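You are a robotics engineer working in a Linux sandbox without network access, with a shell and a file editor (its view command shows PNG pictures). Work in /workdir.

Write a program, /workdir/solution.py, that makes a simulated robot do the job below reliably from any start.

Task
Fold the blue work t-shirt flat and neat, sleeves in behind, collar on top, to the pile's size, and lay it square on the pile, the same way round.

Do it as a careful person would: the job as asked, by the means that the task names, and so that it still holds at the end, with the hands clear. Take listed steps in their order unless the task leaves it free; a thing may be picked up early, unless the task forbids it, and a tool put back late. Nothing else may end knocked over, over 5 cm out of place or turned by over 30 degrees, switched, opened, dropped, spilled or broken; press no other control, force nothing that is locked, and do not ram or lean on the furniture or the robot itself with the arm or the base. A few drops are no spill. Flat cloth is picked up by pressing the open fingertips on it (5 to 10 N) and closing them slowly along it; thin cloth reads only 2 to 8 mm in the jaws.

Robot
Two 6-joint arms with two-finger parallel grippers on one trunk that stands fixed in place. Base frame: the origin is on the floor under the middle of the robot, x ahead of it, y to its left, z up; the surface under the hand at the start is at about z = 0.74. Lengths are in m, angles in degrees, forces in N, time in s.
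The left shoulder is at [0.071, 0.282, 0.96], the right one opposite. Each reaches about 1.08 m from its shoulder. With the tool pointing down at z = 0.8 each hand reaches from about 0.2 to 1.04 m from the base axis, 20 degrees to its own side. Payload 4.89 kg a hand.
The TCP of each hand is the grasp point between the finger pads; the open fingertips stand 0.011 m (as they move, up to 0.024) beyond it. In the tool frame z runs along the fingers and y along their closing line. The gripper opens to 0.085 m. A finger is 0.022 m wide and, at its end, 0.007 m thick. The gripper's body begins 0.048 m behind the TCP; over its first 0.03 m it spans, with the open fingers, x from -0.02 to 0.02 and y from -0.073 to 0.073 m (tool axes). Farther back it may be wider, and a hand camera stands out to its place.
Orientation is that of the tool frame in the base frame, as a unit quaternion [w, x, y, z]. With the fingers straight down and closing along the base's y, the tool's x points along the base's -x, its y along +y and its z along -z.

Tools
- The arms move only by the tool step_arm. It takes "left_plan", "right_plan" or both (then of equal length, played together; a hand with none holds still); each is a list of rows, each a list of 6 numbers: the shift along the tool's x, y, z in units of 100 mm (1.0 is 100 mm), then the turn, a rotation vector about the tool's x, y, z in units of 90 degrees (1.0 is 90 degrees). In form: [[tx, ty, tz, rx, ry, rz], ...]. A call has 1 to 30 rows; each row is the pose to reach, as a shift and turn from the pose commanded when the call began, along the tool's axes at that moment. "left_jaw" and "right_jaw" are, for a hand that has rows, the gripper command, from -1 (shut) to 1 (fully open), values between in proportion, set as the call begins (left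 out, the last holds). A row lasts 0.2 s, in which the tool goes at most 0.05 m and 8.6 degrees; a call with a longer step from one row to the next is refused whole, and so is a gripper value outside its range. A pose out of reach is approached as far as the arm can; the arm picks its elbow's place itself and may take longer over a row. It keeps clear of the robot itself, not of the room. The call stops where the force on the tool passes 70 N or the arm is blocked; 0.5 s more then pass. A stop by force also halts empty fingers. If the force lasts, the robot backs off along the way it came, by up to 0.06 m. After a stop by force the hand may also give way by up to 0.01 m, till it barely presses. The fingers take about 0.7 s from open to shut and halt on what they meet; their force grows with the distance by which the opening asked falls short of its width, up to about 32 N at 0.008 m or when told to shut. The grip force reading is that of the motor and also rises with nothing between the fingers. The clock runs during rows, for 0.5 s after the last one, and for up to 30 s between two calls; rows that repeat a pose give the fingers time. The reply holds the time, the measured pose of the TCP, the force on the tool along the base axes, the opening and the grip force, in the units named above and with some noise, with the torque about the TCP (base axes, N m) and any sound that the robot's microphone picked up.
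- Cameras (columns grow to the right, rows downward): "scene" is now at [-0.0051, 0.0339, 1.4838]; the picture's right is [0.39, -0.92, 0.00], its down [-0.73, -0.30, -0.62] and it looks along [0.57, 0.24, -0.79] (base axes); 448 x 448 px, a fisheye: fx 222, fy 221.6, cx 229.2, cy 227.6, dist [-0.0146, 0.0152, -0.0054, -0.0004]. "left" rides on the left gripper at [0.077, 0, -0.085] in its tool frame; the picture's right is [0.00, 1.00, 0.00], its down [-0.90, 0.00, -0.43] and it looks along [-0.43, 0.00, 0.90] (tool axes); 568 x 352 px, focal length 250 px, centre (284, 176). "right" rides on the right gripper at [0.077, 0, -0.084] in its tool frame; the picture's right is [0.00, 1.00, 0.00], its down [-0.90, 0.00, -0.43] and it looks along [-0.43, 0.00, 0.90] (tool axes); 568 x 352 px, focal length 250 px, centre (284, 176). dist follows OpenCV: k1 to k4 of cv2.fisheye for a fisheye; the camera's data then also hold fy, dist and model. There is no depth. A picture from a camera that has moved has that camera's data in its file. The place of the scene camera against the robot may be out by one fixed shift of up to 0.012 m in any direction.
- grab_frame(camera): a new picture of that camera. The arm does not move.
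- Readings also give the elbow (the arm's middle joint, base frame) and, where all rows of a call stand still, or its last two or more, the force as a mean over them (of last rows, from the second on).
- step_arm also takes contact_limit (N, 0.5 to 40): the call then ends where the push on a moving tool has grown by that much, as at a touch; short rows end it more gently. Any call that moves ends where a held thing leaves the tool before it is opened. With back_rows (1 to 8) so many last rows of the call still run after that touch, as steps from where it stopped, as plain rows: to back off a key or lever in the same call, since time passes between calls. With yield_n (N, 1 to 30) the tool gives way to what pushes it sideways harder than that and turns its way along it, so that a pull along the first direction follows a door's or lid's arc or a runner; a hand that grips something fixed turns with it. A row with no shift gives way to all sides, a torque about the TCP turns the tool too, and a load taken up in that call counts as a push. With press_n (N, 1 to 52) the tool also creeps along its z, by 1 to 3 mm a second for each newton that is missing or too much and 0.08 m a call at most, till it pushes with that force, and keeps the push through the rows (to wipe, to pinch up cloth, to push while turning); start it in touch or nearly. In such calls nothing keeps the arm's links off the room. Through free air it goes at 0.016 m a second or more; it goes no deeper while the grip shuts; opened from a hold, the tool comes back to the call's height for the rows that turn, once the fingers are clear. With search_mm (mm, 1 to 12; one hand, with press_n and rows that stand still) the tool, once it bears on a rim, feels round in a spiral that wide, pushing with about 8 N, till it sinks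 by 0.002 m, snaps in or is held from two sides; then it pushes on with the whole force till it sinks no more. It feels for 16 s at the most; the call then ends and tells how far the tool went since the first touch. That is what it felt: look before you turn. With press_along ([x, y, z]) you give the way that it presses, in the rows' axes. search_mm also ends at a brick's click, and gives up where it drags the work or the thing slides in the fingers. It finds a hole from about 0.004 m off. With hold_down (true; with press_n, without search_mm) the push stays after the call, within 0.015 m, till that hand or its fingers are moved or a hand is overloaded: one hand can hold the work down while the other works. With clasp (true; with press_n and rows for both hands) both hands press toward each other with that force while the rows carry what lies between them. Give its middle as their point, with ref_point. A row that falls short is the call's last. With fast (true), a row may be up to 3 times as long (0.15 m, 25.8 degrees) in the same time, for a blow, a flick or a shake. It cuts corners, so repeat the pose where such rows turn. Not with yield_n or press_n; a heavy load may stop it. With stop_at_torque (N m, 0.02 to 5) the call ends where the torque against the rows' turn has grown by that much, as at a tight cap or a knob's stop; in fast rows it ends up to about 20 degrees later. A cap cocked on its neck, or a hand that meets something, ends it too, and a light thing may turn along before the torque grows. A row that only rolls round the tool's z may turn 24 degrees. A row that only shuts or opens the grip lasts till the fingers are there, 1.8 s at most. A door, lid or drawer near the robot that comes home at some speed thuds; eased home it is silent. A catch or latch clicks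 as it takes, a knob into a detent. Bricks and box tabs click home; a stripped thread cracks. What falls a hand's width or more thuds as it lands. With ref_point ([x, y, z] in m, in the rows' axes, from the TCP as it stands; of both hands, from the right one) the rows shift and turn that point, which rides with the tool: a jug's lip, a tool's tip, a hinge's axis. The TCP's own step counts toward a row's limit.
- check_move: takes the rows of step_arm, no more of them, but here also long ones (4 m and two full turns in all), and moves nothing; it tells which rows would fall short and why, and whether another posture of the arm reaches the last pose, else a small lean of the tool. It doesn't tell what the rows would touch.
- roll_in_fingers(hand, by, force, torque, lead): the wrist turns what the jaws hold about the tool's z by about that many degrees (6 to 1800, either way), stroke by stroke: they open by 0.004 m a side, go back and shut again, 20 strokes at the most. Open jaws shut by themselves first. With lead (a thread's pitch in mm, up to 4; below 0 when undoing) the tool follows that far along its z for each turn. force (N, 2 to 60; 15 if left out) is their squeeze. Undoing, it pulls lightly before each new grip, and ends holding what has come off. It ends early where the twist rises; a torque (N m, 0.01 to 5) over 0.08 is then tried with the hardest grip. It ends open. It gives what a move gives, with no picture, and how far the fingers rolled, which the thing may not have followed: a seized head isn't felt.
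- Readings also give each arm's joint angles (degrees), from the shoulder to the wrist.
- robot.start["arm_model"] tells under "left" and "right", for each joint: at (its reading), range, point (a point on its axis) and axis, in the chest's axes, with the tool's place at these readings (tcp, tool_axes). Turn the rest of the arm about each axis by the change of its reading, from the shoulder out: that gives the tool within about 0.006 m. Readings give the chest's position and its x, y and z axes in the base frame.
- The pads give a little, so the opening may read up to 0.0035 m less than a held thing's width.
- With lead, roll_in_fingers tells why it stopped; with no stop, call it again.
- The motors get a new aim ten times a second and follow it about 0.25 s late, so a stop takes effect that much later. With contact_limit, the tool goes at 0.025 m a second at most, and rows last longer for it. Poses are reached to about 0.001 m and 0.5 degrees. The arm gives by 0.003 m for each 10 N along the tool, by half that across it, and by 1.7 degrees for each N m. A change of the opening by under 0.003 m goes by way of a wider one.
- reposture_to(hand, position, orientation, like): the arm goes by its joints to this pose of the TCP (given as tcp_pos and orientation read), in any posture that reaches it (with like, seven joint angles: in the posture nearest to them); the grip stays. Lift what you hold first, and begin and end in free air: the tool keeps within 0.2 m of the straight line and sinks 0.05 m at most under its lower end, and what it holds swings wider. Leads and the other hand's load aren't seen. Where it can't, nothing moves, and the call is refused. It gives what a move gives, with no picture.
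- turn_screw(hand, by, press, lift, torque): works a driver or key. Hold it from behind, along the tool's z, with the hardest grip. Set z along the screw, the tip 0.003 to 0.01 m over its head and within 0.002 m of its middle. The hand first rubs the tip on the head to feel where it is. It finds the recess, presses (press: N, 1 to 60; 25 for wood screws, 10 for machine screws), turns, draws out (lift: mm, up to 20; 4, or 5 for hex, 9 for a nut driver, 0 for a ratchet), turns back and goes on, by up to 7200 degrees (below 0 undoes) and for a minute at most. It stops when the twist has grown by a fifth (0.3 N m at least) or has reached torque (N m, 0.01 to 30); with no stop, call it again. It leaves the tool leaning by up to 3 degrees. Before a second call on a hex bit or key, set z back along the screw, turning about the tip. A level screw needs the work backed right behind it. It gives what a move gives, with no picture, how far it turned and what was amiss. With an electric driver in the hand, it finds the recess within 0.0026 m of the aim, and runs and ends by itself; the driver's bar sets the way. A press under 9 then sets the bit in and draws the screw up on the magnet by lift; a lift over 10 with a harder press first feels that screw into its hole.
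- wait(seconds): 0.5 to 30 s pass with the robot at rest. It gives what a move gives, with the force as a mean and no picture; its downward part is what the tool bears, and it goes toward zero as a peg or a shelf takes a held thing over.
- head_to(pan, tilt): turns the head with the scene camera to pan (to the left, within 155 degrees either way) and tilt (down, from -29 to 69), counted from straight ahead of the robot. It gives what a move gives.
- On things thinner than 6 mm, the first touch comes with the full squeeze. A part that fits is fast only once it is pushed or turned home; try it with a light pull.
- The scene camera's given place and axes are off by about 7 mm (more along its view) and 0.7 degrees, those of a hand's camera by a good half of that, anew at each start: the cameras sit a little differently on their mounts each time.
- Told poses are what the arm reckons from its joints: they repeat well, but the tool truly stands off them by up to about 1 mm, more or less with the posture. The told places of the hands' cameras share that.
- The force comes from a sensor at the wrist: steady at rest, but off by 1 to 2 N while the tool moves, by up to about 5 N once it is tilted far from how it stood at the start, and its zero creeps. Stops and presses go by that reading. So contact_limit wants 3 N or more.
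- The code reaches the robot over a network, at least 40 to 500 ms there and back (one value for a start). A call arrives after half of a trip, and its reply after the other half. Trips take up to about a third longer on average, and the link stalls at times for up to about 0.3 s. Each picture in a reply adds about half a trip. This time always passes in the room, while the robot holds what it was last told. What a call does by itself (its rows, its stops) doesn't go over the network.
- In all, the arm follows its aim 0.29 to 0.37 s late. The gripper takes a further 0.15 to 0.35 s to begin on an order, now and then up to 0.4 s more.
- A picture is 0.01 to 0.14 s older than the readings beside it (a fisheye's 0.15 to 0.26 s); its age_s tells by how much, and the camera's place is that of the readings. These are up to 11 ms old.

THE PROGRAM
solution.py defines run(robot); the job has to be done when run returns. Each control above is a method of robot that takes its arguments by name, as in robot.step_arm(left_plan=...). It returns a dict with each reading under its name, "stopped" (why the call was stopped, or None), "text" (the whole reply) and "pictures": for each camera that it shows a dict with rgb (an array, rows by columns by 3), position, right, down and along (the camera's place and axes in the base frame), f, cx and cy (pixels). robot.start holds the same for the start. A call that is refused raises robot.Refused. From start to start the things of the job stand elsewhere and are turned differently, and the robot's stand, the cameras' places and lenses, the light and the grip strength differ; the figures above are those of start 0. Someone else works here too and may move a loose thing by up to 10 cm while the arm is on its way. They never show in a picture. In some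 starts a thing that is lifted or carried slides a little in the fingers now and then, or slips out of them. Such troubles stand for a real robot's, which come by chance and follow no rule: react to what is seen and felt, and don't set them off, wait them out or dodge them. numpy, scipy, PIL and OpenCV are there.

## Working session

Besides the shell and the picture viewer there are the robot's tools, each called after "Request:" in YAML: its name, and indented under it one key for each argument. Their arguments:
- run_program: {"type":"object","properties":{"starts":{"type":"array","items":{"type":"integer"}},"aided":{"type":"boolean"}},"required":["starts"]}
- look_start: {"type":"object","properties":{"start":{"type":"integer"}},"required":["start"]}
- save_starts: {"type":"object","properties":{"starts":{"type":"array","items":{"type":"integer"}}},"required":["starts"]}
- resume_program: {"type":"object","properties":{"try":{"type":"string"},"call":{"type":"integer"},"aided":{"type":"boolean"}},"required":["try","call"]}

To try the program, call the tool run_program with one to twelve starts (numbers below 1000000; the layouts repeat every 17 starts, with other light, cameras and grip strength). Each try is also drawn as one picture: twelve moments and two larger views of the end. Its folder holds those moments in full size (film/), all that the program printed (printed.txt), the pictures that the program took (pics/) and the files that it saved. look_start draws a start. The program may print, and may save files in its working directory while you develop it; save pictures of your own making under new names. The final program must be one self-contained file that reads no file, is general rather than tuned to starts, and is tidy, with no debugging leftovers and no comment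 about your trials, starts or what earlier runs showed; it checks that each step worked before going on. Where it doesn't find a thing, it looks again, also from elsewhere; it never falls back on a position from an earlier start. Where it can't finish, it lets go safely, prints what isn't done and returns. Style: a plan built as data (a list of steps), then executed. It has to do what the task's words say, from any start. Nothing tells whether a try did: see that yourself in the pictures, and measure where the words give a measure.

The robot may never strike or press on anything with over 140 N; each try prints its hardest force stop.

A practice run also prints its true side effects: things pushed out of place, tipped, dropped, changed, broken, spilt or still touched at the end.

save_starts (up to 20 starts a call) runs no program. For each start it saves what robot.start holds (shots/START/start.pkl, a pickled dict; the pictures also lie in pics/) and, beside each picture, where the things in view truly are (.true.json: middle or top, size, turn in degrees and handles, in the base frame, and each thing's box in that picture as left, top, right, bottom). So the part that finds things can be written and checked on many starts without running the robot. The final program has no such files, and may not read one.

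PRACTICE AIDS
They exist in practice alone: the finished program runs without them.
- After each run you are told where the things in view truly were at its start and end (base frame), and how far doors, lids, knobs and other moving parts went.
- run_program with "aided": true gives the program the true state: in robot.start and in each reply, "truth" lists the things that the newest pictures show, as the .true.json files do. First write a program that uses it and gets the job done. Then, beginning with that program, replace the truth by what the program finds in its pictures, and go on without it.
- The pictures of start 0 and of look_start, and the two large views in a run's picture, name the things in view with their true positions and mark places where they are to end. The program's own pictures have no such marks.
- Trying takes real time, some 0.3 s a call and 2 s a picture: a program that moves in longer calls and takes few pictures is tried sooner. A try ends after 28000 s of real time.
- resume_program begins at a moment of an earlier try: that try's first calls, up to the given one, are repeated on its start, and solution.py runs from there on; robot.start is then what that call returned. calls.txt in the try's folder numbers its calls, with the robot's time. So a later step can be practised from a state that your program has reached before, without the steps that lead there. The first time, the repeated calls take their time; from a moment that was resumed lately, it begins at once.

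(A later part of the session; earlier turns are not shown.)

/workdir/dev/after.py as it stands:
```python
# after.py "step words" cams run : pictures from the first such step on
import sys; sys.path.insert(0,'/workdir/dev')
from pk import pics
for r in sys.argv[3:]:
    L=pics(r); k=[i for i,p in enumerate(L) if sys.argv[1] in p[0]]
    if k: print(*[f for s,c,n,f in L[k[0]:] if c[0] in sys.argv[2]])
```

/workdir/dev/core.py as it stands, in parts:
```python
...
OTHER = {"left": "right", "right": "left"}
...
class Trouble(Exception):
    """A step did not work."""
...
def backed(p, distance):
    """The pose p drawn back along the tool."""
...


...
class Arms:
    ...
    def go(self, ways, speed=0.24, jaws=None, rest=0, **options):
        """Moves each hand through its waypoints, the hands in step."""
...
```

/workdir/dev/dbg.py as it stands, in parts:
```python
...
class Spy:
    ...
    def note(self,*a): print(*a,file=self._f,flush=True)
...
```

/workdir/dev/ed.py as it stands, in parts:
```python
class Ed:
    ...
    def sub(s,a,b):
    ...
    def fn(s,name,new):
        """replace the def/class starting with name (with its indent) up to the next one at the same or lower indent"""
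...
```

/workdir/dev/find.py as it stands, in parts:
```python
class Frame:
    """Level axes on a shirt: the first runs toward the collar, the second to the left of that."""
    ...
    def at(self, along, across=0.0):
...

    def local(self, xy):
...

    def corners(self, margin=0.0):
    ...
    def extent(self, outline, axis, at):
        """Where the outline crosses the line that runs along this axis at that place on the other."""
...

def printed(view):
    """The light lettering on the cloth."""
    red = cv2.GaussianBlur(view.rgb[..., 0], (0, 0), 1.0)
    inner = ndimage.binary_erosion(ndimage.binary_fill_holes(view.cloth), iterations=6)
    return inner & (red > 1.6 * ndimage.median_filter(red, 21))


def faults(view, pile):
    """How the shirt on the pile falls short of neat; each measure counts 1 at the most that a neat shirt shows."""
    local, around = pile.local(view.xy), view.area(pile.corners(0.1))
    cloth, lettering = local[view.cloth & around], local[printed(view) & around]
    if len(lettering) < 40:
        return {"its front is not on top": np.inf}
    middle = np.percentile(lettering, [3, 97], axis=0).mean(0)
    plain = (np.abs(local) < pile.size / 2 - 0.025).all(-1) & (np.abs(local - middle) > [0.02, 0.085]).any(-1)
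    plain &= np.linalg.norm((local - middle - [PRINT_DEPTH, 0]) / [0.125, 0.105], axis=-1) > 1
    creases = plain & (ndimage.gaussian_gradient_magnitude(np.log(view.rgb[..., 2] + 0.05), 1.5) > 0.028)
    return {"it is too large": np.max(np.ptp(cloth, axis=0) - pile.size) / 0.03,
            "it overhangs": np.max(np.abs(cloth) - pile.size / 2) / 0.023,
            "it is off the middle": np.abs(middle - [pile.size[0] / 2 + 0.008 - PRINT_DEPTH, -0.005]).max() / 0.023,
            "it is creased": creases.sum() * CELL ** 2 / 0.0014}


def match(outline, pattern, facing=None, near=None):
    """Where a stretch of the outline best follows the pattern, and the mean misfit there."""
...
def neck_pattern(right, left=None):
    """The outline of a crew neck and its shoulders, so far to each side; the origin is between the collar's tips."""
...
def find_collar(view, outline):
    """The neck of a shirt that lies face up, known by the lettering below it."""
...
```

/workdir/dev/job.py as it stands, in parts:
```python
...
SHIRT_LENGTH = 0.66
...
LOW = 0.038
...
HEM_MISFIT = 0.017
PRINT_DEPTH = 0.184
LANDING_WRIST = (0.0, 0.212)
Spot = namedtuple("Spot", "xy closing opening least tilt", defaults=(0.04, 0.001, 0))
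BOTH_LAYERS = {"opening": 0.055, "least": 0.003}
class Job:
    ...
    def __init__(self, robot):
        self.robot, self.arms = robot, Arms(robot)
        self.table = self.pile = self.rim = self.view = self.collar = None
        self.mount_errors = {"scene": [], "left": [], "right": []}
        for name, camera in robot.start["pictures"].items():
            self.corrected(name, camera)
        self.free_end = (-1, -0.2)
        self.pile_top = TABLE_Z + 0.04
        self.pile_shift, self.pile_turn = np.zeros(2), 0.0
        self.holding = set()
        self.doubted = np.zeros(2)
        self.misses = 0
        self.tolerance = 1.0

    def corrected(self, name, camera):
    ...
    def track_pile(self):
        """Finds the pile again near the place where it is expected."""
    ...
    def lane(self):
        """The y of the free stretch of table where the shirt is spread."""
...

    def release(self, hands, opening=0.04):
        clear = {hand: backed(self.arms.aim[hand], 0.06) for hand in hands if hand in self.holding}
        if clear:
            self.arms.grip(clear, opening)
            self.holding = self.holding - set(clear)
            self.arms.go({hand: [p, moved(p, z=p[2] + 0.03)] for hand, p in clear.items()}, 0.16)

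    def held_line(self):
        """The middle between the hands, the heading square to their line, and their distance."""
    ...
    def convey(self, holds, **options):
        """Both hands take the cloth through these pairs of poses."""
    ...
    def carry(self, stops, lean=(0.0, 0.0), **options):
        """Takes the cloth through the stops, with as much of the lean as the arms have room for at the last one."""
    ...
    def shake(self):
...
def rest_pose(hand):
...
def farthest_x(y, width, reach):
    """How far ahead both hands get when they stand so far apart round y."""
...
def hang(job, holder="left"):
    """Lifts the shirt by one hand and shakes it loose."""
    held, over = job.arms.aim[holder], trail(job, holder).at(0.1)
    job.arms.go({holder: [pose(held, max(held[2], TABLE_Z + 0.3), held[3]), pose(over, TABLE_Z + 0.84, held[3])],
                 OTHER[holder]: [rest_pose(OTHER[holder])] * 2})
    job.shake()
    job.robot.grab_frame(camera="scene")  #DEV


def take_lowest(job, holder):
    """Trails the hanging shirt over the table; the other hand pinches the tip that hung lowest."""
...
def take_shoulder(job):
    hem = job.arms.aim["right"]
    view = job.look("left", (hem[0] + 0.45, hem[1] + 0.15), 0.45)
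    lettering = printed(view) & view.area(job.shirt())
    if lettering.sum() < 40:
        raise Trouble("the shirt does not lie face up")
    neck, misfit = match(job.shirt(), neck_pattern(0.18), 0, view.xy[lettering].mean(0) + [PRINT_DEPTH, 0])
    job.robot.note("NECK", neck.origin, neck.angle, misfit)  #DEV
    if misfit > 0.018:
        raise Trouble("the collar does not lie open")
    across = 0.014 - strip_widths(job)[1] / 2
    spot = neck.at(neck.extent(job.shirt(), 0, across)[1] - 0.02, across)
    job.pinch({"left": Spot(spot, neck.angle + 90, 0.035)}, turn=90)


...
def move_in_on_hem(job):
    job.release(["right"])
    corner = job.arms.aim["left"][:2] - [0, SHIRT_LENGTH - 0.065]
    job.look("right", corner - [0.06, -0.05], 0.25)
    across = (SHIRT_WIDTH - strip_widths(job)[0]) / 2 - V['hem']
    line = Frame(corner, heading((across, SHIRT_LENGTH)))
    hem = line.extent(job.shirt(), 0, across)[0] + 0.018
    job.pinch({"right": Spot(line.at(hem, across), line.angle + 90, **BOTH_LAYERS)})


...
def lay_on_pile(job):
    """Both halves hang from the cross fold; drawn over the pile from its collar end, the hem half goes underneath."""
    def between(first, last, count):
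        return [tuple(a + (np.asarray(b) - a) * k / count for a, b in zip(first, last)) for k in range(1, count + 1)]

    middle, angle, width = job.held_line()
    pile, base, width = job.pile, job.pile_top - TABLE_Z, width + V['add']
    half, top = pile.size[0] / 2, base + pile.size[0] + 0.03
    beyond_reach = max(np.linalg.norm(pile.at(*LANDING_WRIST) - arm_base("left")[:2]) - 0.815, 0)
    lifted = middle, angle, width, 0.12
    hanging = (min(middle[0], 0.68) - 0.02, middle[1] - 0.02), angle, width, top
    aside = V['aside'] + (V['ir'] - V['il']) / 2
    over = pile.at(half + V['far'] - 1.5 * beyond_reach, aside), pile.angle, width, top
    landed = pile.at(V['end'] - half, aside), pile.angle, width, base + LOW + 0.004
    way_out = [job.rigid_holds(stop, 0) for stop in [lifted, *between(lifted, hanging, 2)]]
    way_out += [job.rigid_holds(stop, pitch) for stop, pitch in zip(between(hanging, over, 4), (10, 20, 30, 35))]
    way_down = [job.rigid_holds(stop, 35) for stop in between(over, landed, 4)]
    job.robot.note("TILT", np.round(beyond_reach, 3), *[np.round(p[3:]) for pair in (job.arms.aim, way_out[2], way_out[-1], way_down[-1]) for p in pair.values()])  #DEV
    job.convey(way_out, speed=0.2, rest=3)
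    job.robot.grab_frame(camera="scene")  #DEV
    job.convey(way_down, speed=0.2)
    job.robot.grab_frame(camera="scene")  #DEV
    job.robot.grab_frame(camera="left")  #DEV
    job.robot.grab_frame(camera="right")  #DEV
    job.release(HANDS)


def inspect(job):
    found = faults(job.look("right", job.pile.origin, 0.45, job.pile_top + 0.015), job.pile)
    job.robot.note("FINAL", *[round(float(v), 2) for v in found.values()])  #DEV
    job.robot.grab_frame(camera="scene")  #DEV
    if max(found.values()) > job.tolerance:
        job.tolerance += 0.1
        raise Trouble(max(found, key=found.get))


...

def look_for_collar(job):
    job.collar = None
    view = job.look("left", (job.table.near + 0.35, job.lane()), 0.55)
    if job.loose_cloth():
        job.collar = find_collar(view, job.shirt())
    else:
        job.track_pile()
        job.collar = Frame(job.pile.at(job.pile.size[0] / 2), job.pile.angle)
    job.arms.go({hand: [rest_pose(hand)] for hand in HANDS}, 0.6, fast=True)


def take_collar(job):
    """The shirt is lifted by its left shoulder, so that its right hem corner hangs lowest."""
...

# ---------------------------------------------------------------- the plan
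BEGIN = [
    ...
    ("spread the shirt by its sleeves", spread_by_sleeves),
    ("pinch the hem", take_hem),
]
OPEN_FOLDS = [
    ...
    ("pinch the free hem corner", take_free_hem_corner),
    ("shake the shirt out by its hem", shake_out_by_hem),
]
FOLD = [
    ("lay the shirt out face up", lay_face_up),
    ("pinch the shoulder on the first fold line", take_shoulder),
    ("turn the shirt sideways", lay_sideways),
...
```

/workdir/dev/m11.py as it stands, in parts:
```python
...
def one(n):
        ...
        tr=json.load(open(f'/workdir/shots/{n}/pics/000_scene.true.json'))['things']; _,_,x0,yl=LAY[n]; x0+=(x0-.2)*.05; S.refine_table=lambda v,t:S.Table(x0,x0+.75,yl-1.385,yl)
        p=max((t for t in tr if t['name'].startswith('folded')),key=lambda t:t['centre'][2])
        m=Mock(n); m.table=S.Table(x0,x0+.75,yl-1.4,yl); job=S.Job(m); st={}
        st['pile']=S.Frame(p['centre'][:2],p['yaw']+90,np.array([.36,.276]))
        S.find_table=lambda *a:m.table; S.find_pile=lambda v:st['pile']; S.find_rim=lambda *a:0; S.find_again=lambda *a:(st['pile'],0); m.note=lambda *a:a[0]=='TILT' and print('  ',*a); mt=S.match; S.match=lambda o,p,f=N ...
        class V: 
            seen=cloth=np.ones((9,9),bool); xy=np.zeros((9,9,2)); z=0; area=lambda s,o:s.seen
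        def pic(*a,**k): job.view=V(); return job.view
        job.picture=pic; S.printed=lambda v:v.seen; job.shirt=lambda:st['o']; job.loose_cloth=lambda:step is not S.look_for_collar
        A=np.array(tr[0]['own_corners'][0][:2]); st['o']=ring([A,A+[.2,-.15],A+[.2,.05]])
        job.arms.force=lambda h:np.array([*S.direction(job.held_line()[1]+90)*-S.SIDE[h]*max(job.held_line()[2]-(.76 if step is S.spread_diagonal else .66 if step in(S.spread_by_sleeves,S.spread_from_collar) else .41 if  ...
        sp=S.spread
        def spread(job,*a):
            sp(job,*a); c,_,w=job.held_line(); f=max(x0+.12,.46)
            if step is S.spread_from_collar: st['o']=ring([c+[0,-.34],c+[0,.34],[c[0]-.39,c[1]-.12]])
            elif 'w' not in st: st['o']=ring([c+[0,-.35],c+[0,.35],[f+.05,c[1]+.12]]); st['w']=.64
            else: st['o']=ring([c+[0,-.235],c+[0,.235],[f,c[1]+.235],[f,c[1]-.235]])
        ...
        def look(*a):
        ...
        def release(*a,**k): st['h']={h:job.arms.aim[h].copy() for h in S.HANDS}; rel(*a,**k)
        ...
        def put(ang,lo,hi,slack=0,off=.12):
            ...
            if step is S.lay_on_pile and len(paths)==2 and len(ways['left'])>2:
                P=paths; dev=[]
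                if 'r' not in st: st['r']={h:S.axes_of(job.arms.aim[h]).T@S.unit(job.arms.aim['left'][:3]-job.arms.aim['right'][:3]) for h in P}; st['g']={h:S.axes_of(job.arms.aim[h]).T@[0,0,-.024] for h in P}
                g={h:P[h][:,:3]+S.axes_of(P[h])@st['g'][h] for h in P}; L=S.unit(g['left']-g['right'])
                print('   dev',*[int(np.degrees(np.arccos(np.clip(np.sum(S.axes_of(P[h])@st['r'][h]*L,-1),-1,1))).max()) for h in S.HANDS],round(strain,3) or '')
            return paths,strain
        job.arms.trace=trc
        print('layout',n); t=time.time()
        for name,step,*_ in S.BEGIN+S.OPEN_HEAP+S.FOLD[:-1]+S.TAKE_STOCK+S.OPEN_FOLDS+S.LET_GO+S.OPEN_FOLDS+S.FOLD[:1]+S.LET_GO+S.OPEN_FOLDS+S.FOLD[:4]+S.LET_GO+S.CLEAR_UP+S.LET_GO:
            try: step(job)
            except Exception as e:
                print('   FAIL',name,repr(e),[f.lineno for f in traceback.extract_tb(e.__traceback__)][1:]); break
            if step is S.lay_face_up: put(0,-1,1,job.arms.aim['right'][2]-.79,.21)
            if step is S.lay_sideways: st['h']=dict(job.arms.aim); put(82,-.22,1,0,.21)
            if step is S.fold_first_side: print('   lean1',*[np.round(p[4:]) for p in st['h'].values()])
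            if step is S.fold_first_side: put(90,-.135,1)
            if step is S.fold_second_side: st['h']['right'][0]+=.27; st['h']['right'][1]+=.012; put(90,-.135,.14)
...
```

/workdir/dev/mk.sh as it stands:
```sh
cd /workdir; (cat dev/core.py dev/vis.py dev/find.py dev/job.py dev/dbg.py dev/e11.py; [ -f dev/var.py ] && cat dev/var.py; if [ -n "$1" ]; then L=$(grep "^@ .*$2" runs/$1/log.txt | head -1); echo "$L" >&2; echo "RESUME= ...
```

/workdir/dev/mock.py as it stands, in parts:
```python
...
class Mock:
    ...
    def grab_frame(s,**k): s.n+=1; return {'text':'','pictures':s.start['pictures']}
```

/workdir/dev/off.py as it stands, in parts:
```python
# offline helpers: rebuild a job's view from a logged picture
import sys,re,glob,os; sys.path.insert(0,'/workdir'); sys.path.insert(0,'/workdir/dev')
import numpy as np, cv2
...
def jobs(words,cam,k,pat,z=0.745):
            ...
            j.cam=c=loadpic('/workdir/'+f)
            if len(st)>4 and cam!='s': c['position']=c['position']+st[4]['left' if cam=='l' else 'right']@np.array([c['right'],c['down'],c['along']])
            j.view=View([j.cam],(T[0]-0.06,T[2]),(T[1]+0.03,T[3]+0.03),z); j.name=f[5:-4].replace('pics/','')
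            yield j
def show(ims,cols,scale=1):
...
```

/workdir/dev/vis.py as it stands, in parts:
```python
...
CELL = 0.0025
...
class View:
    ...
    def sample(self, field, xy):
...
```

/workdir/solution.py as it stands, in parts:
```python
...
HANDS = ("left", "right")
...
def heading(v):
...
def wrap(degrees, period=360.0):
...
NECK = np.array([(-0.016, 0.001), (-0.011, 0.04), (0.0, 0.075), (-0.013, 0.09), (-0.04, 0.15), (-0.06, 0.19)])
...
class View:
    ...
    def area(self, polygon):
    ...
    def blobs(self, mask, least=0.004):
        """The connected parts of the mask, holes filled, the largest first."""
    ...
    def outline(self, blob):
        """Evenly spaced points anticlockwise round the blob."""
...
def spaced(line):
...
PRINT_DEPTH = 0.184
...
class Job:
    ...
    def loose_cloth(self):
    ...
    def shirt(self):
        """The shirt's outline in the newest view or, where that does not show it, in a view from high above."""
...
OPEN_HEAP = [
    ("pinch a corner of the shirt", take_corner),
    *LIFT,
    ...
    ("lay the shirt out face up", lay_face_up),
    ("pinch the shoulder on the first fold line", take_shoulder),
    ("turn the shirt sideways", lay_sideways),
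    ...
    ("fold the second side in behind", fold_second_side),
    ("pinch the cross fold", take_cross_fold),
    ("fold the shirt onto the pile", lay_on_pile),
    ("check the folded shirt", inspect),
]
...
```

View /tmp/a.png

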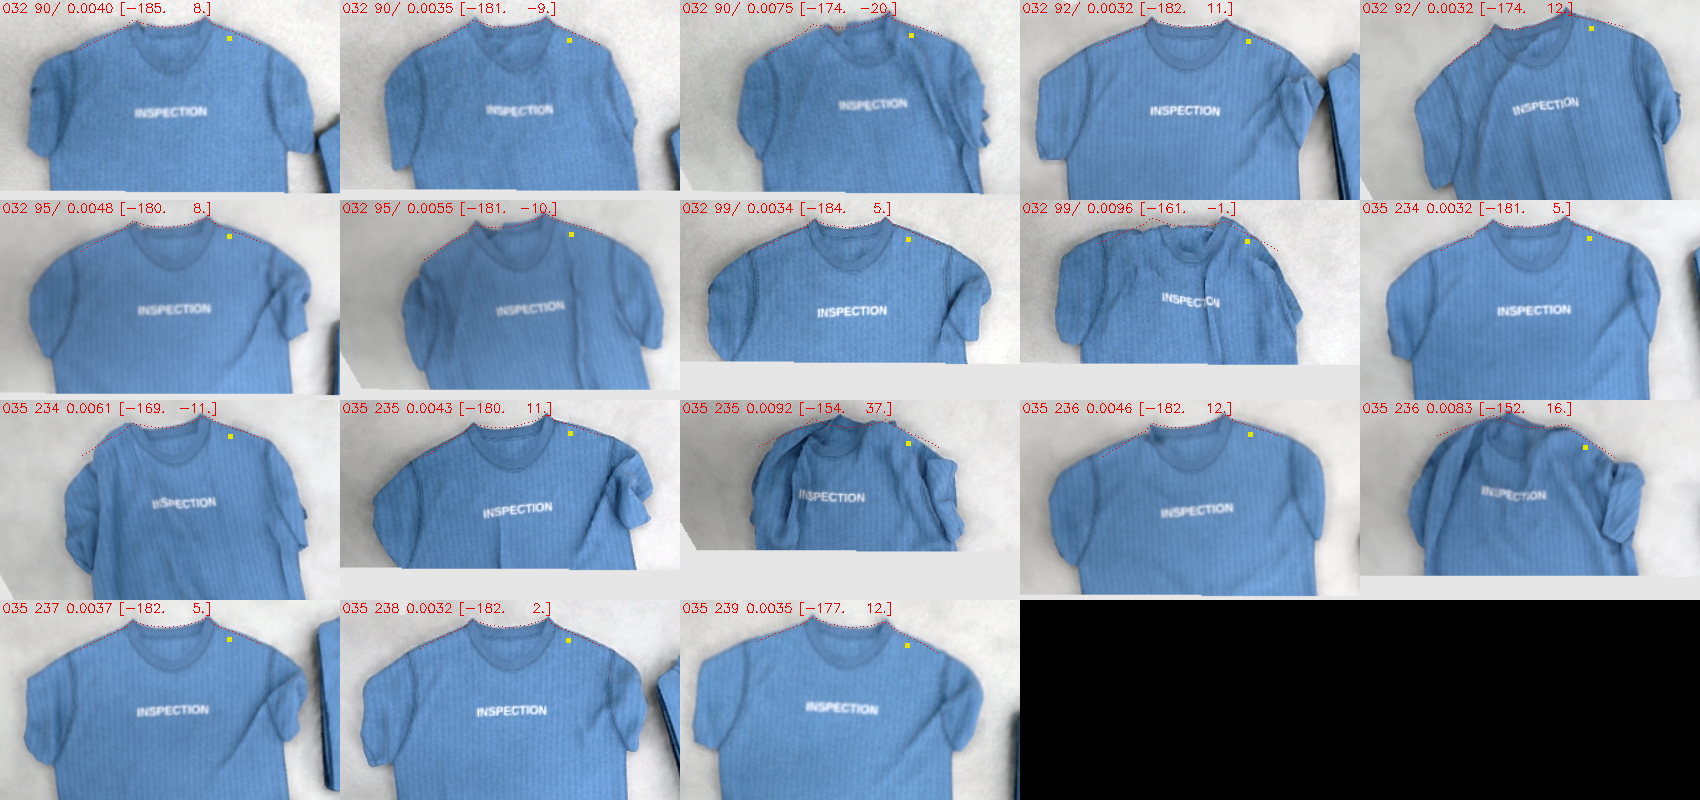

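```bash
cd /workdir; rm -f /tmp/a.png; python3 dev/mont.py 5 0.55 $(python3 dev/after.py "by the collar" slr 035_start236 | tr ' ' '\n' | tail -14 | head -10); grep -A3 "^## shake the shirt" runs/035_start236/log.txt | tail -3 | cut -c1-260;  grep -B3 "^## pinch the free" runs/035_start23[456]/log.txt | grep step_arm | cut -d'}' -f2 | cut -c1-200
```

```text
(1428, 492)
@ 381 ('shake the shirt out by its hem', [0.2325, 0.9775, -0.6871, 0.7104], [0.5718, -0.3434, 17.4098, 0.3579, 0.2736], ['right', 'left'], {'left': [0.0017, 0.0029, -0.0024], 'right': [0.0002, 0.0007, -0.0066]})
382 [5648r 774.4s] step_arm {'right_plan': 25, 'left_plan': 25} l:[0.706, -0.005, 0.948] F[1.2, -0.4, 0.3] w0.0 r:[0.924, -0.172, 0.949] F[0.6, -0.7, -0.7] w0.0032 stopped in row 6 (left hand): the held thing left the tool; the commanded pose is now the measur
383 [5651r 774.4s] grab_frame {'camera': 'scene'} taken 
 l:[0.461, 0.667, 1.336] F[0.1, -2.1, -1.1] w0.0024 r:[0.462, -0.052, 1.338] F[-0.5, 1.5, -0.5] w0.0032 
 l:[0.461, 0.676, 1.336] F[-0.9, -3.9, -0.7] w0.002 r:[0.461, -0.06, 1.338] F[-0.1, 2.4, -1.1] w0.0032 
 l:[0.992, 0.676, 0.789] F[-0.3, -1.7, 0.7] w0.002 r:[0.994, -0.057, 0.791] F[-0.4, 0.3, -0.1] w0.002 
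 l:[0.377, 0.504, 1.338] F[0.4, -0.6, -0.1] w0.0021 r:[0.381, -0.221, 1.34] F[-0.5, 1.2, -1.4] w0.0021 
 l:[0.376, 0.511, 1.338] F[-0.3, -0.7, -0.2] w0.0021 r:[0.381, -0.228, 1.339] F[-0.4, 1.2, -1.0] w0.0021 
 l:[0.821, 0.512, 0.791] F[0.2, -0.2, 0.8] w0.0021 r:[0.82, -0.23, 0.791] F[-0.3, 0.2, -0.3] w0.0021 
 l:[0.381, 0.61, 1.341] F[0.4, -1.6, -0.4] w0.0016 r:[0.378, -0.106, 1.338] F[-0.7, 0.9, -0.9] w0.0032 
 l:[0.38, 0.622, 1.34] F[0.6, -2.4, -0.6] w0.0016 r:[0.378, -0.118, 1.338] F[-0.4, 1.5, 0.3] w0.0032 
 l:[0.865, 0.624, 0.788] F[0.1, -1.6, 1.0] w0.0016 r:[0.868, -0.115, 0.791] F[-0.4, 0.5, 0.5] w0.0032 
 l:[0.382, 0.595, 1.341] F[-1.1, -1.8, -0.6] w0.0027 r:[0.377, -0.116, 1.338] F[-0.2, 1.1, -0.1] w0.0032 
 l:[0.383, 0.609, 1.341] F[0.0, -2.6, -0.7] w0.0027 r:[0.377, -0.13, 1.338] F[-0.3, 1.3, -0.2] w0.0032 
 l:[0.866, 0.611, 0.789] F[1.1, -0.8, 0.6] w0.0027 r:[0.869, -0.128, 0.791] F[-0.3, -0.5, 1.0] w0.0032 
```

View /tmp/a.png

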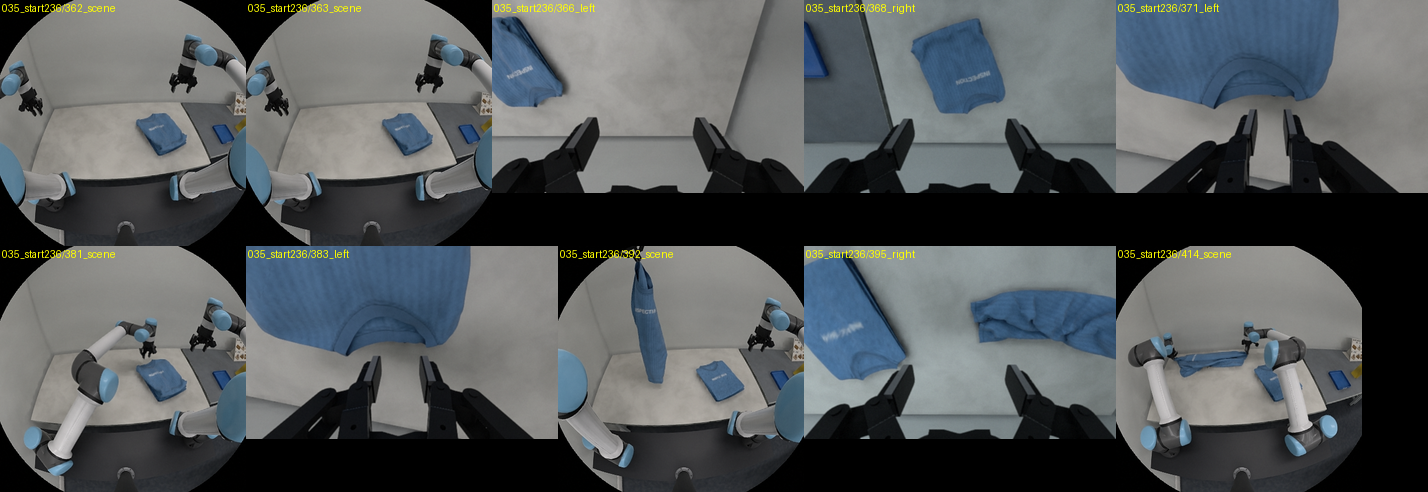

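```bash
cd /workdir/dev; cp find.py find_035.py; python3 - <<'E'
from ed import Ed
with Ed('find.py') as e:
    e.fn("def find_collar",'''def find_collar(view, outline, facing, reach=0.11):
    """The neck of a shirt that lies face up: where its outline shows it or, if that is rumpled, above the lettering."""
    words = view.blobs(ndimage.binary_dilation(printed(view) & view.area(outline), iterations=5), 0.0025)
    if not words:
        return None
    word = view.xy[words[0]]
    angle = facing + wrap(heading(np.linalg.eigh(np.cov(word.T))[1][:, 0]) - facing, 180)
    above = Frame(Frame(word.mean(0), angle).at(PRINT_DEPTH), angle)
    neck, misfit = match(outline, neck_pattern(reach), angle, above.origin)
    return neck if misfit < 0.0075 else above if misfit < 0.018 else None
''')
    e.fn("def neck_pattern",'''def neck_pattern(reach):
    """The outline of a crew neck and its shoulders, so far to each side; the origin is between the collar's tips."""
    line = spaced(np.vstack([NECK[::-1] * [1, -1], NECK]))
    return line[np.abs(line[:, 1]) < reach]
''')
E
cd ..; sh dev/mk.sh; cat > /tmp/s.py <<'E'
import sys; sys.path.insert(0,'/workdir/dev')
from off import *
import solution
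M=[]; om=solution.match
def mm(o,p,f=None,n=None):
    r=om(o,p,f,n); M.append((r,f,n)); return r
solution.match=mm
def rep(j,c):
    if c is None: print(j.name[:3],j.name[9:16],'NONE',round(float(M[-1][0][1]),3) if M else '',end=' | ')
    else: (n,m),f,o=M[-1]; print(j.name[9:12],round(m*1000,1),*(n.local(o)*1000).round().astype(int),round(wrap(f-n.angle)),end=' | ')
    M.clear()
for j in jobs("shoulder on the first","l","*","030_* 031_* 032_* 035_*",0.745):
    if j.cam['position'][2]<1.1: continue
    j.holding=set(HANDS); rep(j,find_collar(j.view,j.shirt(),0,.18))
print('\n')
for j in jobs("check the folded","r","*","032_* 035_*",0.795):
    v=j.view; rep(j,find_collar(v,v.outline(v.blobs(v.cloth)[0]),j.pile.angle))
print('\n')
for w in ("see how","pinch the cross","pinch a corner"):
  for j in jobs(w,"l",0 if w!="see how" else "*","032_* 035_*",0.745):
    j.holding=set(HANDS)
    if j.loose_cloth(): rep(j,find_collar(j.view,j.shirt(),45))
  print('\n')
E
python3 /tmp/s.py
```

```text
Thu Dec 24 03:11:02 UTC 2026
201 4.2 2 11 0 | 204 3.7 1 -1 0 | 206 3.5 3 -3 -1 | 208 3.2 6 15 1 | 210 5.1 4 11 0 | 212 2.9 3 49 3 | 216 3.7 2 7 0 | 221 3.5 0 5 0 | 223 3.2 -1 0 1 | 225 3.3 5 48 3 | 227 3.5 0 9 0 | 229 4.1 2 38 -1 | 232 5.1 -4 10 0 | 233 3.1 -2 -6 -2 | 100 4.1 -2 3 0 | 100 4.2 5 7 0 | 100 2.9 -2 -12 0 | 101 3.2 2 10 1 | 86/ 2.7 4 4 0 | 88/ 4.0 -1 7 0 | 90/ 4.0 -1 5 0 | 90/ 3.5 2 -17 -1 | 90/ 7.5 9 -39 -5 | 92/ 3.2 3 8 1 | 92/ 3.2 8 -10 -5 | 94/ 4.6 3 48 4 | 95/ 4.8 5 40 0 | 95/ 5.5 2 -25 -3 | 98/ 3.5 3 6 1 | 98/ 4.3 1 1 0 | 99/ 3.4 1 3 1 | 99/ 9.6 22 -21 -4 | 234 3.2 2 -3 -1 | 234 6.1 15 -25 -4 | 235 4.3 3 5 0 | 235 8.1 28 40 0 | 236 4.6 2 3 -1 | 236 6.4 30 37 5 | 237 3.7 2 4 1 | 238 3.2 1 2 1 | 239 3.5 7 7 0 | 240 2.9 3 5 2 | 241 4.1 0 5 1 | 242 3.6 3 7 2 | 245 3.6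 4 6 1 | 246 3.4 6 1 2 | 250 3.5 -2 3 1 | 

100 3.6 16 43 2 | 100 6.0 10 9 -1 | 86/ 3.0 21 -22 -3 | 88/ 4.1 11 -8 0 | 90/ 3.0 5 -8 1 | 032 90/481_ NONE  | 92/ 2.5 13 -6 0 | 92/ 6.3 22 -27 2 | 032 94/196_ NONE  | 032 95/191_ NONE  | 032 95/337_ NONE  | 98/ 3.1 14 40 1 | 032 99/194_ NONE  | 99/ 5.5 19 2 5 | 234 1.5 19 -13 3 | 234 3.7 16 -2 3 | 235 2.0 14 -9 -3 | 236 2.1 10 23 -2 | 035 236/361 NONE  | 237 3.8 23 -32 -1 | 238 3.8 23 6 -6 | 239 4.0 23 -19 1 | 240 3.3 9 -7 -1 | 241 3.2 19 -19 -2 | 035 242/196 NONE  | 245 2.7 13 22 -2 | 246 2.6 22 -15 -3 | 250 3.8 24 -11 3 | 

032 100/198 NONE  | 101 5.0 10 1 0 | 032 101/231 NONE  | 032 86/248_ NONE 1.006 | 032 88/270_ NONE  | 90/ 1.5 0 26 -1 | 032 94/250_ NONE 1.006 | 032 98/156_ NONE  | 235 5.1 25 -26 -3 | 

100 1.5 1 -12 -1 | 86/ 4.6 18 -8 2 | 88/ 3.0 7 -11 0 | 90/ 1.7 6 30 0 | 92/ 3.2 8 -10 1 | 94/ 3.6 6 39 3 | 032 95/171_ NONE  | 98/ 3.5 9 -10 0 | 99/ 1.6 4 -18 -1 | 234 3.3 11 -23 1 | 235 3.5 9 -16 -1 | 236 3.2 5 -11 1 | 237 3.1 18 -22 2 | 238 3.1 11 -11 -1 | 239 4.2 18 -14 2 | 240 2.6 6 -10 1 | 241 3.7 13 -13 2 | 242 3.8 12 -14 1 | 245 2.7 9 33 3 | 246 2.9 12 -8 1 | 250 2.2 13 -12 4 | 

032 100/017 NONE  | 032 101/018 NONE  | 032 86/017_ NONE  | 032 88/019_ NONE  | 032 90/017_ NONE  | 032 92/018_ NONE  | 032 94/018_ NONE  | 032 95/017_ NONE  | 032 98/018_ NONE  | 032 99/017_ NONE  | 035 234/017 NONE  | 035 235/018 NONE  | 035 236/018 NONE  | 035 237/019 NONE  | 035 238/019 NONE  | 035 239/017 NONE  | 035 240/017 NONE  | 035 241/017 NONE  | 035 242/017 NONE  | 035 245/020 NONE  | 035 246/020 NONE  | 035 250/018 NONE  | 
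```

```bash
cd /workdir; cat > /tmp/s2.py <<'E'
import sys; sys.path.insert(0,'/workdir/dev')
from off import *
ims=[]
def pr2(view):
    red = cv2.GaussianBlur(view.rgb[..., 0], (0, 0), 1.0)
    inner = ndimage.binary_erosion(ndimage.binary_fill_holes(view.cloth), iterations=6)
    return inner*red/ndimage.percentile_filter(red,40, 21)
for j in list(jobs("check the folded","r","*","032_start9[458] 035_start23[67] 035_start24[25]",0.795))+list(jobs("shoulder on the first","l","*","030_start212 031_start225 032_start9[459] 035_start23[56]",0.745)):
    if j.cam['position'][2]<1.1: continue
    v=j.view; p=printed(v); c=np.median(v.xy[p&v.blobs(v.cloth)[0]],0)
    g=np.stack(np.meshgrid(np.arange(-.1,.2,CELL),np.arange(-.2,.2,CELL),indexing='ij'),-1)+c
    im=np.dstack([v.sample(v.rgb[...,k],g) for k in range(3)]); q=v.sample(pr2(v),g)
    im[q>1.45]=[1,1,0]; im[v.sample(p,g)>.5]=[1,0,0]; ims.append(im)
show(ims,7,1.5)
E
rm -f /tmp/a.png; python3 /tmp/s2.py
```

```text
(no output)
```

View /tmp/a.png

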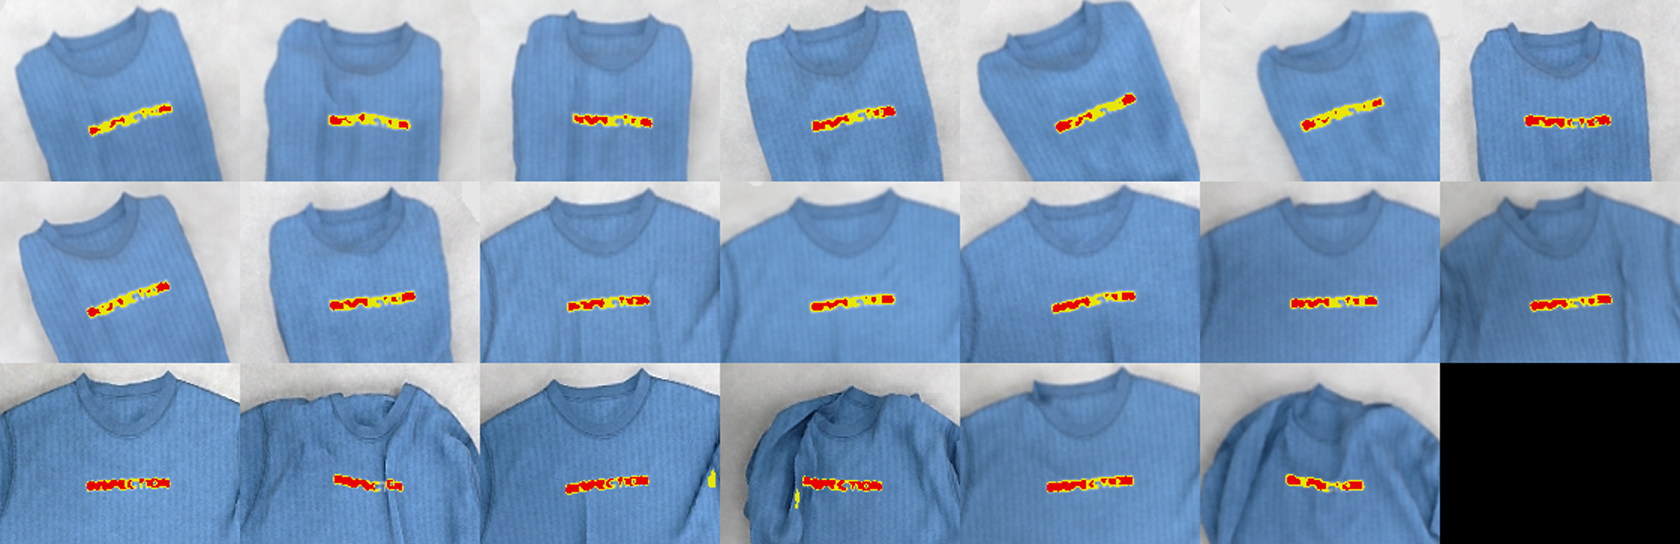

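```bash
cd /workdir/dev; python3 - <<'E'
from ed import Ed
with Ed('find.py') as e:
    e.fn("def printed",'''def printed(view):
    """The pale lettering on the cloth."""
    smooth = cv2.GaussianBlur(view.rgb, (0, 0), 1.0)
    pale = smooth[..., 0] / (smooth[..., 2] + 0.2)
    inner = ndimage.binary_erosion(ndimage.binary_fill_holes(view.cloth) & view.seen, iterations=6)
    return inner & (pale > 1.25 * ndimage.median_filter(pale, 21))


def find_lettering(view, within, facing):
    """A frame on the middle of the word that is printed on the chest, if it shows."""
    letters = printed(view) & view.area(within)
    words = [view.xy[blob & letters] for blob in view.blobs(ndimage.binary_dilation(letters, iterations=10))]
    word = max(words, key=len, default=[])
    if len(word) < 60:
        return None
    frame = Frame(word.mean(0), facing + wrap(heading(np.linalg.eigh(np.cov(word.T))[1][:, 0]) - facing, 180))
    bounds = np.percentile(frame.local(word), [2, 98], axis=0)
    return Frame(frame.at(*bounds.mean(0)), frame.angle, bounds[1] - bounds[0])
''')
    e.fn("def find_collar",'''def find_collar(view, outline, facing, reach=0.11):
    """The neck of a shirt that lies face up: where its outline shows it or, if that is rumpled, above the lettering."""
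    word = find_lettering(view, outline, facing)
    if word is None:
        return None
    above = Frame(word.at(PRINT_DEPTH), word.angle)
    neck, misfit = match(outline, neck_pattern(reach), word.angle, above.origin)
    if misfit + 0.1 * np.linalg.norm(neck.origin - above.origin) < 0.01:
        return neck
    return above if misfit < 0.018 else None
''')
    e.sub('''    local, around = pile.local(view.xy), view.area(pile.corners(0.1))
    cloth, lettering = local[view.cloth & around], local[printed(view) & around]
    if len(lettering) < 40:
        return {"its front is not on top": np.inf}
    middle = np.percentile(lettering, [3, 97], axis=0).mean(0)
''','''    local, word = pile.local(view.xy), find_lettering(view, pile.corners(), pile.angle)
    if word is None:
        return {"its front is not on top": np.inf}
    cloth, middle = local[view.cloth & view.area(pile.corners(0.1))], pile.local(word.origin)
''')
E
cd ..; sh dev/mk.sh; python3 /tmp/s.py | sed 's/03[25] //g'; cat > /tmp/s3.py <<'E'
import sys; sys.path.insert(0,'/workdir/dev')
from off import *
for j in jobs("check the folded","r","*","031_* 032_* 033_* 034_* 035_*",0.795):
    w=find_lettering(j.view,j.pile.corners(),j.pile.angle)
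    print(j.name[:12],printed(j.view).sum(),w and (w.size.round(3),round(w.angle-j.pile.angle)),*[round(float(v),2) for v in faults(j.view,j.pile).values()])
E
python3 /tmp/s3.py
```

```text
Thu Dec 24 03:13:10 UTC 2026
201 4.2 2 11 1 | 204 3.7 0 -2 0 | 206 3.5 3 -4 -1 | 208 3.2 6 14 1 | 210 5.1 3 10 0 | 212 2.9 4 4 0 | 216 3.7 2 7 0 | 221 3.5 0 4 1 | 223 3.2 -1 0 1 | 225 3.2 5 7 1 | 227 3.5 -1 8 0 | 229 4.1 1 -3 -2 | 232 5.1 -4 10 0 | 233 3.1 -2 -5 -2 | 100 4.1 -2 3 0 | 100 4.2 4 6 0 | 100 2.9 -2 -13 0 | 101 3.2 2 8 1 | 86/ 2.7 4 2 0 | 88/ 4.0 -2 6 1 | 90/ 4.0 -1 4 0 | 90/ 3.5 2 -18 -1 | 90/ 7.5 9 -41 -5 | 92/ 3.2 3 8 1 | 92/ 3.2 8 -9 -5 | 94/ 4.4 3 6 1 | 95/ 4.8 4 -3 -1 | 95/ 5.5 2 -25 -3 | 98/ 3.5 2 4 1 | 98/ 4.3 0 0 0 | 99/ 3.4 0 3 1 | 99/ 9.6 22 -20 -4 | 234 3.2 2 -3 -1 | 234 6.1 15 -25 -4 | 235 4.3 3 3 -1 | 235 8.1 27 41 1 | 236 4.6 1 1 -1 | 236 5.8 29 41 6 | 237 3.7 2 2 1 | 238 3.2 2 1 1 | 239 3.5 6 5 1 | 240 2.9 2 4 1 | 241 4.1 -1 4 1 | 242 3.6 3 7 2 | 245 3.6 4 4 1 | 246 3.4 6 3 2 | 250 3.5 -2 2 1 | 

100 3.6 16 3 1 | 100 6.0 9 -25 -1 | 86/ 3.0 20 -21 -3 | 88/ 4.1 11 -4 1 | 90/ 3.0 4 -11 1 | 90/ 9.0 17 -32 -2 | 92/ 2.5 12 -7 0 | 92/ 6.3 22 -29 2 | 94/ 3.7 15 -7 0 | 95/ 5.6 22 -22 1 | 95/ 4.1 8 -15 1 | 98/ 3.1 12 -7 -1 | 99/ 2.5 8 5 4 | 99/ 5.5 19 1 5 | 234 1.5 18 -14 3 | 234 3.7 16 -3 3 | 235 2.0 13 -11 -3 | 236 2.1 10 -15 -2 | 236 4.4 37 -9 -5 | 237 3.8 24 -33 -1 | 238 3.8 21 -19 -4 | 239 4.0 23 -18 1 | 240 3.3 8 -6 0 | 241 3.2 18 -19 -2 | 242 3.9 21 -16 2 | 245 2.7 10 -19 -3 | 246 2.6 22 -15 -3 | 250 3.8 24 -10 4 | 

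100 11.7 -19 -45 -26 | 101 5.0 9 0 0 | 101/231 NONE  | 86/248_ NONE 1.006 | 88/270_ NONE  | 90/ 1.5 0 -7 1 | 94/250_ NONE 1.006 | 98/156_ NONE  | 235 5.1 24 -17 0 | 

100 1.5 1 -12 -1 | 86/ 4.6 18 -10 2 | 88/ 3.0 7 -11 0 | 90/ 1.7 6 -14 0 | 92/ 3.2 8 -9 2 | 94/ 3.6 7 -6 2 | 95/ 3.0 12 -26 -2 | 98/ 3.5 9 -11 1 | 99/ 1.6 3 -18 -1 | 234 3.3 10 -24 1 | 235 3.5 9 -16 -1 | 236 3.2 5 -11 1 | 237 3.1 17 -22 3 | 238 3.1 10 -13 -1 | 239 4.2 17 -15 3 | 240 2.6 6 -11 1 | 241 3.7 12 -16 2 | 242 3.8 12 -15 2 | 245 2.7 9 -8 1 | 246 2.9 12 -11 1 | 250 2.2 12 -13 4 | 

100/017 NONE  | 101/018 NONE  | 86/017_ NONE  | 88/019_ NONE  | 90/017_ NONE  | 92/018_ NONE  | 94/018_ NONE  | 95/017_ NONE  | 98/018_ NONE  | 99/017_ NONE  | 234/017 NONE  | 235/018 NONE 1.011 | 236/018 NONE  | 237/019 NONE  | 238/019 NONE  | 239/017 NONE  | 240/017 NONE 1.009 | 241/017 NONE  | 242/017 NONE  | 245/020 NONE  | 246/020 NONE  | 250/018 NONE  | 

031_start221 371 (array([0.019, 0.134]), -2) -0.02 0.2 0.47 0.25
031_start223 351 (array([0.017, 0.129]), 0) 0.47 0.71 0.58 0.79
031_start225 397 (array([0.021, 0.14 ]), 1) 1.22 0.94 0.48 0.84
031_start227 371 (array([0.018, 0.13 ]), 5) 0.59 0.77 0.27 0.83
031_start229 379 (array([0.019, 0.138]), 6) 0.6 0.89 0.22 0.12
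031_start232 386 (array([0.019, 0.135]), 1) 0.15 0.24 0.85 1.18
031_start233 384 (array([0.019, 0.132]), 1) 0.3 0.44 0.54 0.65
032_start100 394 (array([0.019, 0.14 ]), 4) 0.57 0.61 0.31 1.19
032_start100 365 (array([0.019, 0.129]), -3) 0.36 0.52 0.18 0.64
032_start86/ 394 (array([0.018, 0.138]), 3) 0.76 1.05 0.76 0.09
032_start88/ 355 (array([0.018, 0.127]), 4) 0.43 0.49 0.38 1.67
032_start90/ 379 (array([0.02 , 0.138]), 4) 1.84 2.06 1.36 0.22
032_start90/ 339 (array([0.018, 0.116]), -7) 0.13 0.09 0.67 1.48
032_start92/ 394 (array([0.019, 0.14 ]), 0) 0.79 0.62 0.61 0.01
032_start92/ 393 (array([0.019, 0.138]), -1) 0.63 0.64 0.65 0.01
032_start94/ 378 (array([0.019, 0.139]), 2) 0.6 0.71 0.28 0.0
032_start95/ 355 (array([0.021, 0.131]), 0) 0.8 0.95 0.8 0.17
032_start95/ 350 (array([0.018, 0.128]), 0) 0.77 0.86 0.25 0.0
032_start98/ 386 (array([0.02 , 0.137]), 2) 0.79 0.73 0.66 0.14
032_start99/ 367 (array([0.018, 0.132]), 1) 1.08 1.15 0.47 0.59
032_start99/ 380 (array([0.019, 0.136]), 5) 0.7 0.89 0.41 0.36
033_start88/ 404 (array([0.018, 0.141]), 3) 0.86 1.12 0.24 0.63
034_start88/ 356 (array([0.017, 0.132]), 4) 0.64 0.48 0.55 1.02
035_start234 409 (array([0.019, 0.139]), 1) 0.99 1.02 0.24 0.09
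035_start234 407 (array([0.019, 0.143]), 0) 0.77 0.56 0.39 0.0
035_start235 405 (array([0.02, 0.14]), 3) 0.73 1.0 0.69 0.47
035_start236 391 (array([0.019, 0.138]), 2) 0.89 1.28 0.15 0.55
035_start236 389 (array([0.019, 0.138]), -2) 0.96 0.92 2.2 0.82
035_start237 406 (array([0.02 , 0.138]), -4) 0.47 0.55 0.99 0.0
035_start238 374 (array([0.019, 0.129]), -2) 0.43 0.33 0.41 0.21
035_start239 405 (array([0.018, 0.138]), 0) 0.48 0.39 0.83 0.0
035_start240 370 (array([0.018, 0.136]), 1) 0.68 0.69 0.35 0.0
035_start241 416 (array([0.019, 0.141]), -3) 0.65 0.51 0.32 0.39
035_start242 357 (array([0.018, 0.139]), 2) 0.24 0.23 0.63 0.18
035_start245 391 (array([0.018, 0.14 ]), -2) 0.69 0.58 0.56 0.0
035_start246 418 (array([0.018, 0.14 ]), -3) 0.28 0.51 0.47 0.05
035_start250 401 (array([0.019, 0.14 ]), 0) 0.14 0.21 0.31 0.17
```

```bash
cd /workdir/dev; python3 - <<'E'
from ed import Ed
with Ed('find.py') as e:
    e.sub('''np.max(np.ptp(cloth, axis=0) - pile.size) / 0.03,''','''np.max(np.ptp(cloth, axis=0) - pile.size) / 0.031,''')
    e.sub('''np.max(np.abs(cloth) - pile.size / 2) / 0.023,''','''np.max(np.abs(cloth) - pile.size / 2) / 0.025,''')
    e.sub('''[pile.size[0] / 2 + 0.008 - PRINT_DEPTH, -0.005]).max() / 0.023,''','''[pile.size[0] / 2 + 0.015 - PRINT_DEPTH, -0.005]).max() / 0.023,
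            "it is pleated": (PRINT_WIDTH - word.size[1]) / 0.01,''')
with Ed('job.py') as e:
    e.sub("PRINT_DEPTH = 0.184\n","PRINT_DEPTH = 0.184\nPRINT_WIDTH = 0.14\n")
    e.sub("        self.holding = set()\n","        self.holding, self.newest = set(), \"left\"\n        self.lies = \"in a heap\"\n")
    e.sub("        self.misses = 0\n\n    def release","        self.misses, self.newest = 0, min(spots)\n\n    def release")
    e.sub('''    def release(self, hands, opening=0.04):
        clear = {hand: backed(self.arms.aim[hand], 0.06) for hand in hands if hand in self.holding}
''','''    def release(self, hands, opening=0.04, way=None):
        """Opens the fingers and draws them out of the cloth, along the tool unless another way is given."""
        clear = {hand: backed(p, 0.06) if way is None else p + np.r_[way, 0, 0, 0]
                 for hand, p in self.arms.aim.items() if hand in hands and hand in self.holding}
''')
    e.sub('''    job.robot.grab_frame(camera="left")  #DEV
    job.robot.grab_frame(camera="right")  #DEV
    job.release(HANDS)
''','''    job.release(HANDS, way=np.r_[-V['wipe'][0] * pile.axes[0], V['wipe'][1]])
''')
    e.sub("    job.convey(way_out, speed=0.2, rest=3)\n","    job.lies = \"on the pile\"\n    job.convey(way_out, speed=0.2, rest=6)\n")
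    e.sub('''    view = job.look("left", (hem[0] + 0.45, hem[1] + 0.15), 0.45)
    lettering = printed(view) & view.area(job.shirt())
    if lettering.sum() < 40:
        raise Trouble("the shirt does not lie face up")
    neck, misfit = match(job.shirt(), neck_pattern(0.18), 0, view.xy[lettering].mean(0) + [PRINT_DEPTH, 0])
    job.robot.note("NECK", neck.origin, neck.angle, misfit)  #DEV
    if misfit > 0.018:
        raise Trouble("the collar does not lie open")
''','''    job.look("left", (hem[0] + 0.45, hem[1] + 0.15), 0.45)
    outline = job.shirt()
    neck = find_collar(job.view, outline, 0, 0.18)
    if neck is None:
        raise Trouble("the shirt does not lie face up with its collar open")
''')
    e.sub("neck.extent(job.shirt(), 0, across)","neck.extent(outline, 0, across)")
    e.sub('''    job.shake()
    job.robot.grab_frame(camera="scene")  #DEV


def take_lowest''','''    job.lies = "on the table"
    job.shake()
    job.robot.grab_frame(camera="scene")  #DEV


def take_lowest''')
    e.sub('''        job.release(["right"])
    for hand in job.holding:''','''        job.release([OTHER[job.newest]])
    for hand in job.holding:
        job.lies = "in a heap"''')
    e.fn("def look_for_collar",'''def look_for_collar(job):
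    job.look("left", (job.table.near + 0.35, job.lane()), 0.55)
    if job.lies == "on the pile" and not job.loose_cloth():
        job.track_pile()
        view, pile = look_at_folded(job), job.pile
        collar = find_collar(view, view.outline(view.blobs(view.cloth)[0]), pile.angle)
        job.collar = collar or Frame(pile.at(pile.size[0] / 2), pile.angle)
    else:
        outline = job.shirt()
        job.collar = None if job.lies == "in a heap" else find_collar(job.view, outline, 45)
    job.arms.go({hand: [rest_pose(hand)] for hand in HANDS}, 0.6, fast=True)
''')
    e.sub('''def inspect(job):
    found = faults(job.look("right", job.pile.origin, 0.45, job.pile_top + 0.015), job.pile)''','''def look_at_folded(job):
    return job.look("right", job.pile.origin, 0.45, job.pile_top + 0.015)


def inspect(job):
    found = faults(look_at_folded(job), job.pile)''')
    e.sub('''# ---------------------------------------------------------------- the plan''','''def lay_hem_open(job):
    """Lets the collar end sink onto the table and lays the hem out in front of it."""
    y, width = job.lane() - 0.07, job.held_line()[2]
    first, last = min(job.table.far - 0.18, farthest_x(y, width, 0.925)), max(job.table.near + 0.08, 0.42)
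    job.carry([((first, y), 0, width, SHIRT_LENGTH + 0.06)], rest=3)
    job.carry([((first - 0.04, y), 0, width, first - last), ((last, y), 0, width, LOW)])
    job.release(HANDS)


# ---------------------------------------------------------------- the plan''')
    e.sub('''    ("pinch the hem", take_hem),
''','')
    e.sub('''    ("shake the shirt out by its hem", shake_out_by_hem),
''','''    ("shake the shirt out by its hem", shake_out_by_hem),
    ("lay the hem open", lay_hem_open),
''')
    e.sub('''FOLD = [
''','''FOLD = [
    ("pinch the hem at both corners", take_hem),
''')
    e.sub('''    job.robot.grab_frame(camera="scene")  #DEV
    job.release(HANDS, way''','''    job.release(HANDS, way''')
E
cd ..; sed -i 's/S.FOLD\[:1\]/S.FOLD[:2]/; s/S.FOLD\[:4\]/S.FOLD[:5]/' dev/m11.py
python3 - <<'E'
s=open('/workdir/dev/m11.py').read()
s=s.replace("job.picture=pic;","S.find_collar=lambda v,o,f,r=.11:mt(o,S.neck_pattern(r),f)[0] if r>.11 else None; V.outline=lambda *a:0; V.blobs=lambda *a:[0]; job.picture=pic;")
s=s.replace("            if step is S.lay_face_up:","            if step is S.lay_hem_open: put(0,-1,1,0,.22)\n            if step is S.lay_face_up:")
open('/workdir/dev/m11.py','w').write(s)
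E
cat > dev/var.py <<'E'
V=dict(pull=1.5,il=0.063,ir=0.068,add=0.005,end=0.032,taper=[-.002,-.011],lean1=30,off=.53,far=.04,over=.225,mid=(.17,.12),roll=(0,0),aside=.006,long=.008,hem=.021,wipe=(.045,.035))
VARS={}
ROUNDS=3
E
sh dev/mk.sh;  python3 dev/m11.py | grep -v -E "lean1|calls|TILT|dev|push|slide" | tr '\n' ' ' | sed 's/layout/L/g; s/  */ /g'; sh dev/mk.sh 032_start88 "pinch the cross" 2>/dev/null
```

```text
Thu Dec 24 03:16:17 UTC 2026
L 0 L 1 L 2 call 134 {'right': (-0.085, 4, 8)} call 135 {'right': (-0.094, 3, 23)} L 3 L 4 L 5 L 6 L 7 L 8 L 9 L 10 L 11 L 12 L 13 L 14 L 15 call 132 {'right': (-0.111, 4, 9)} call 133 {'right': (-0.078, 3, 21)} L 16 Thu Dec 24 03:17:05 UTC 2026
```

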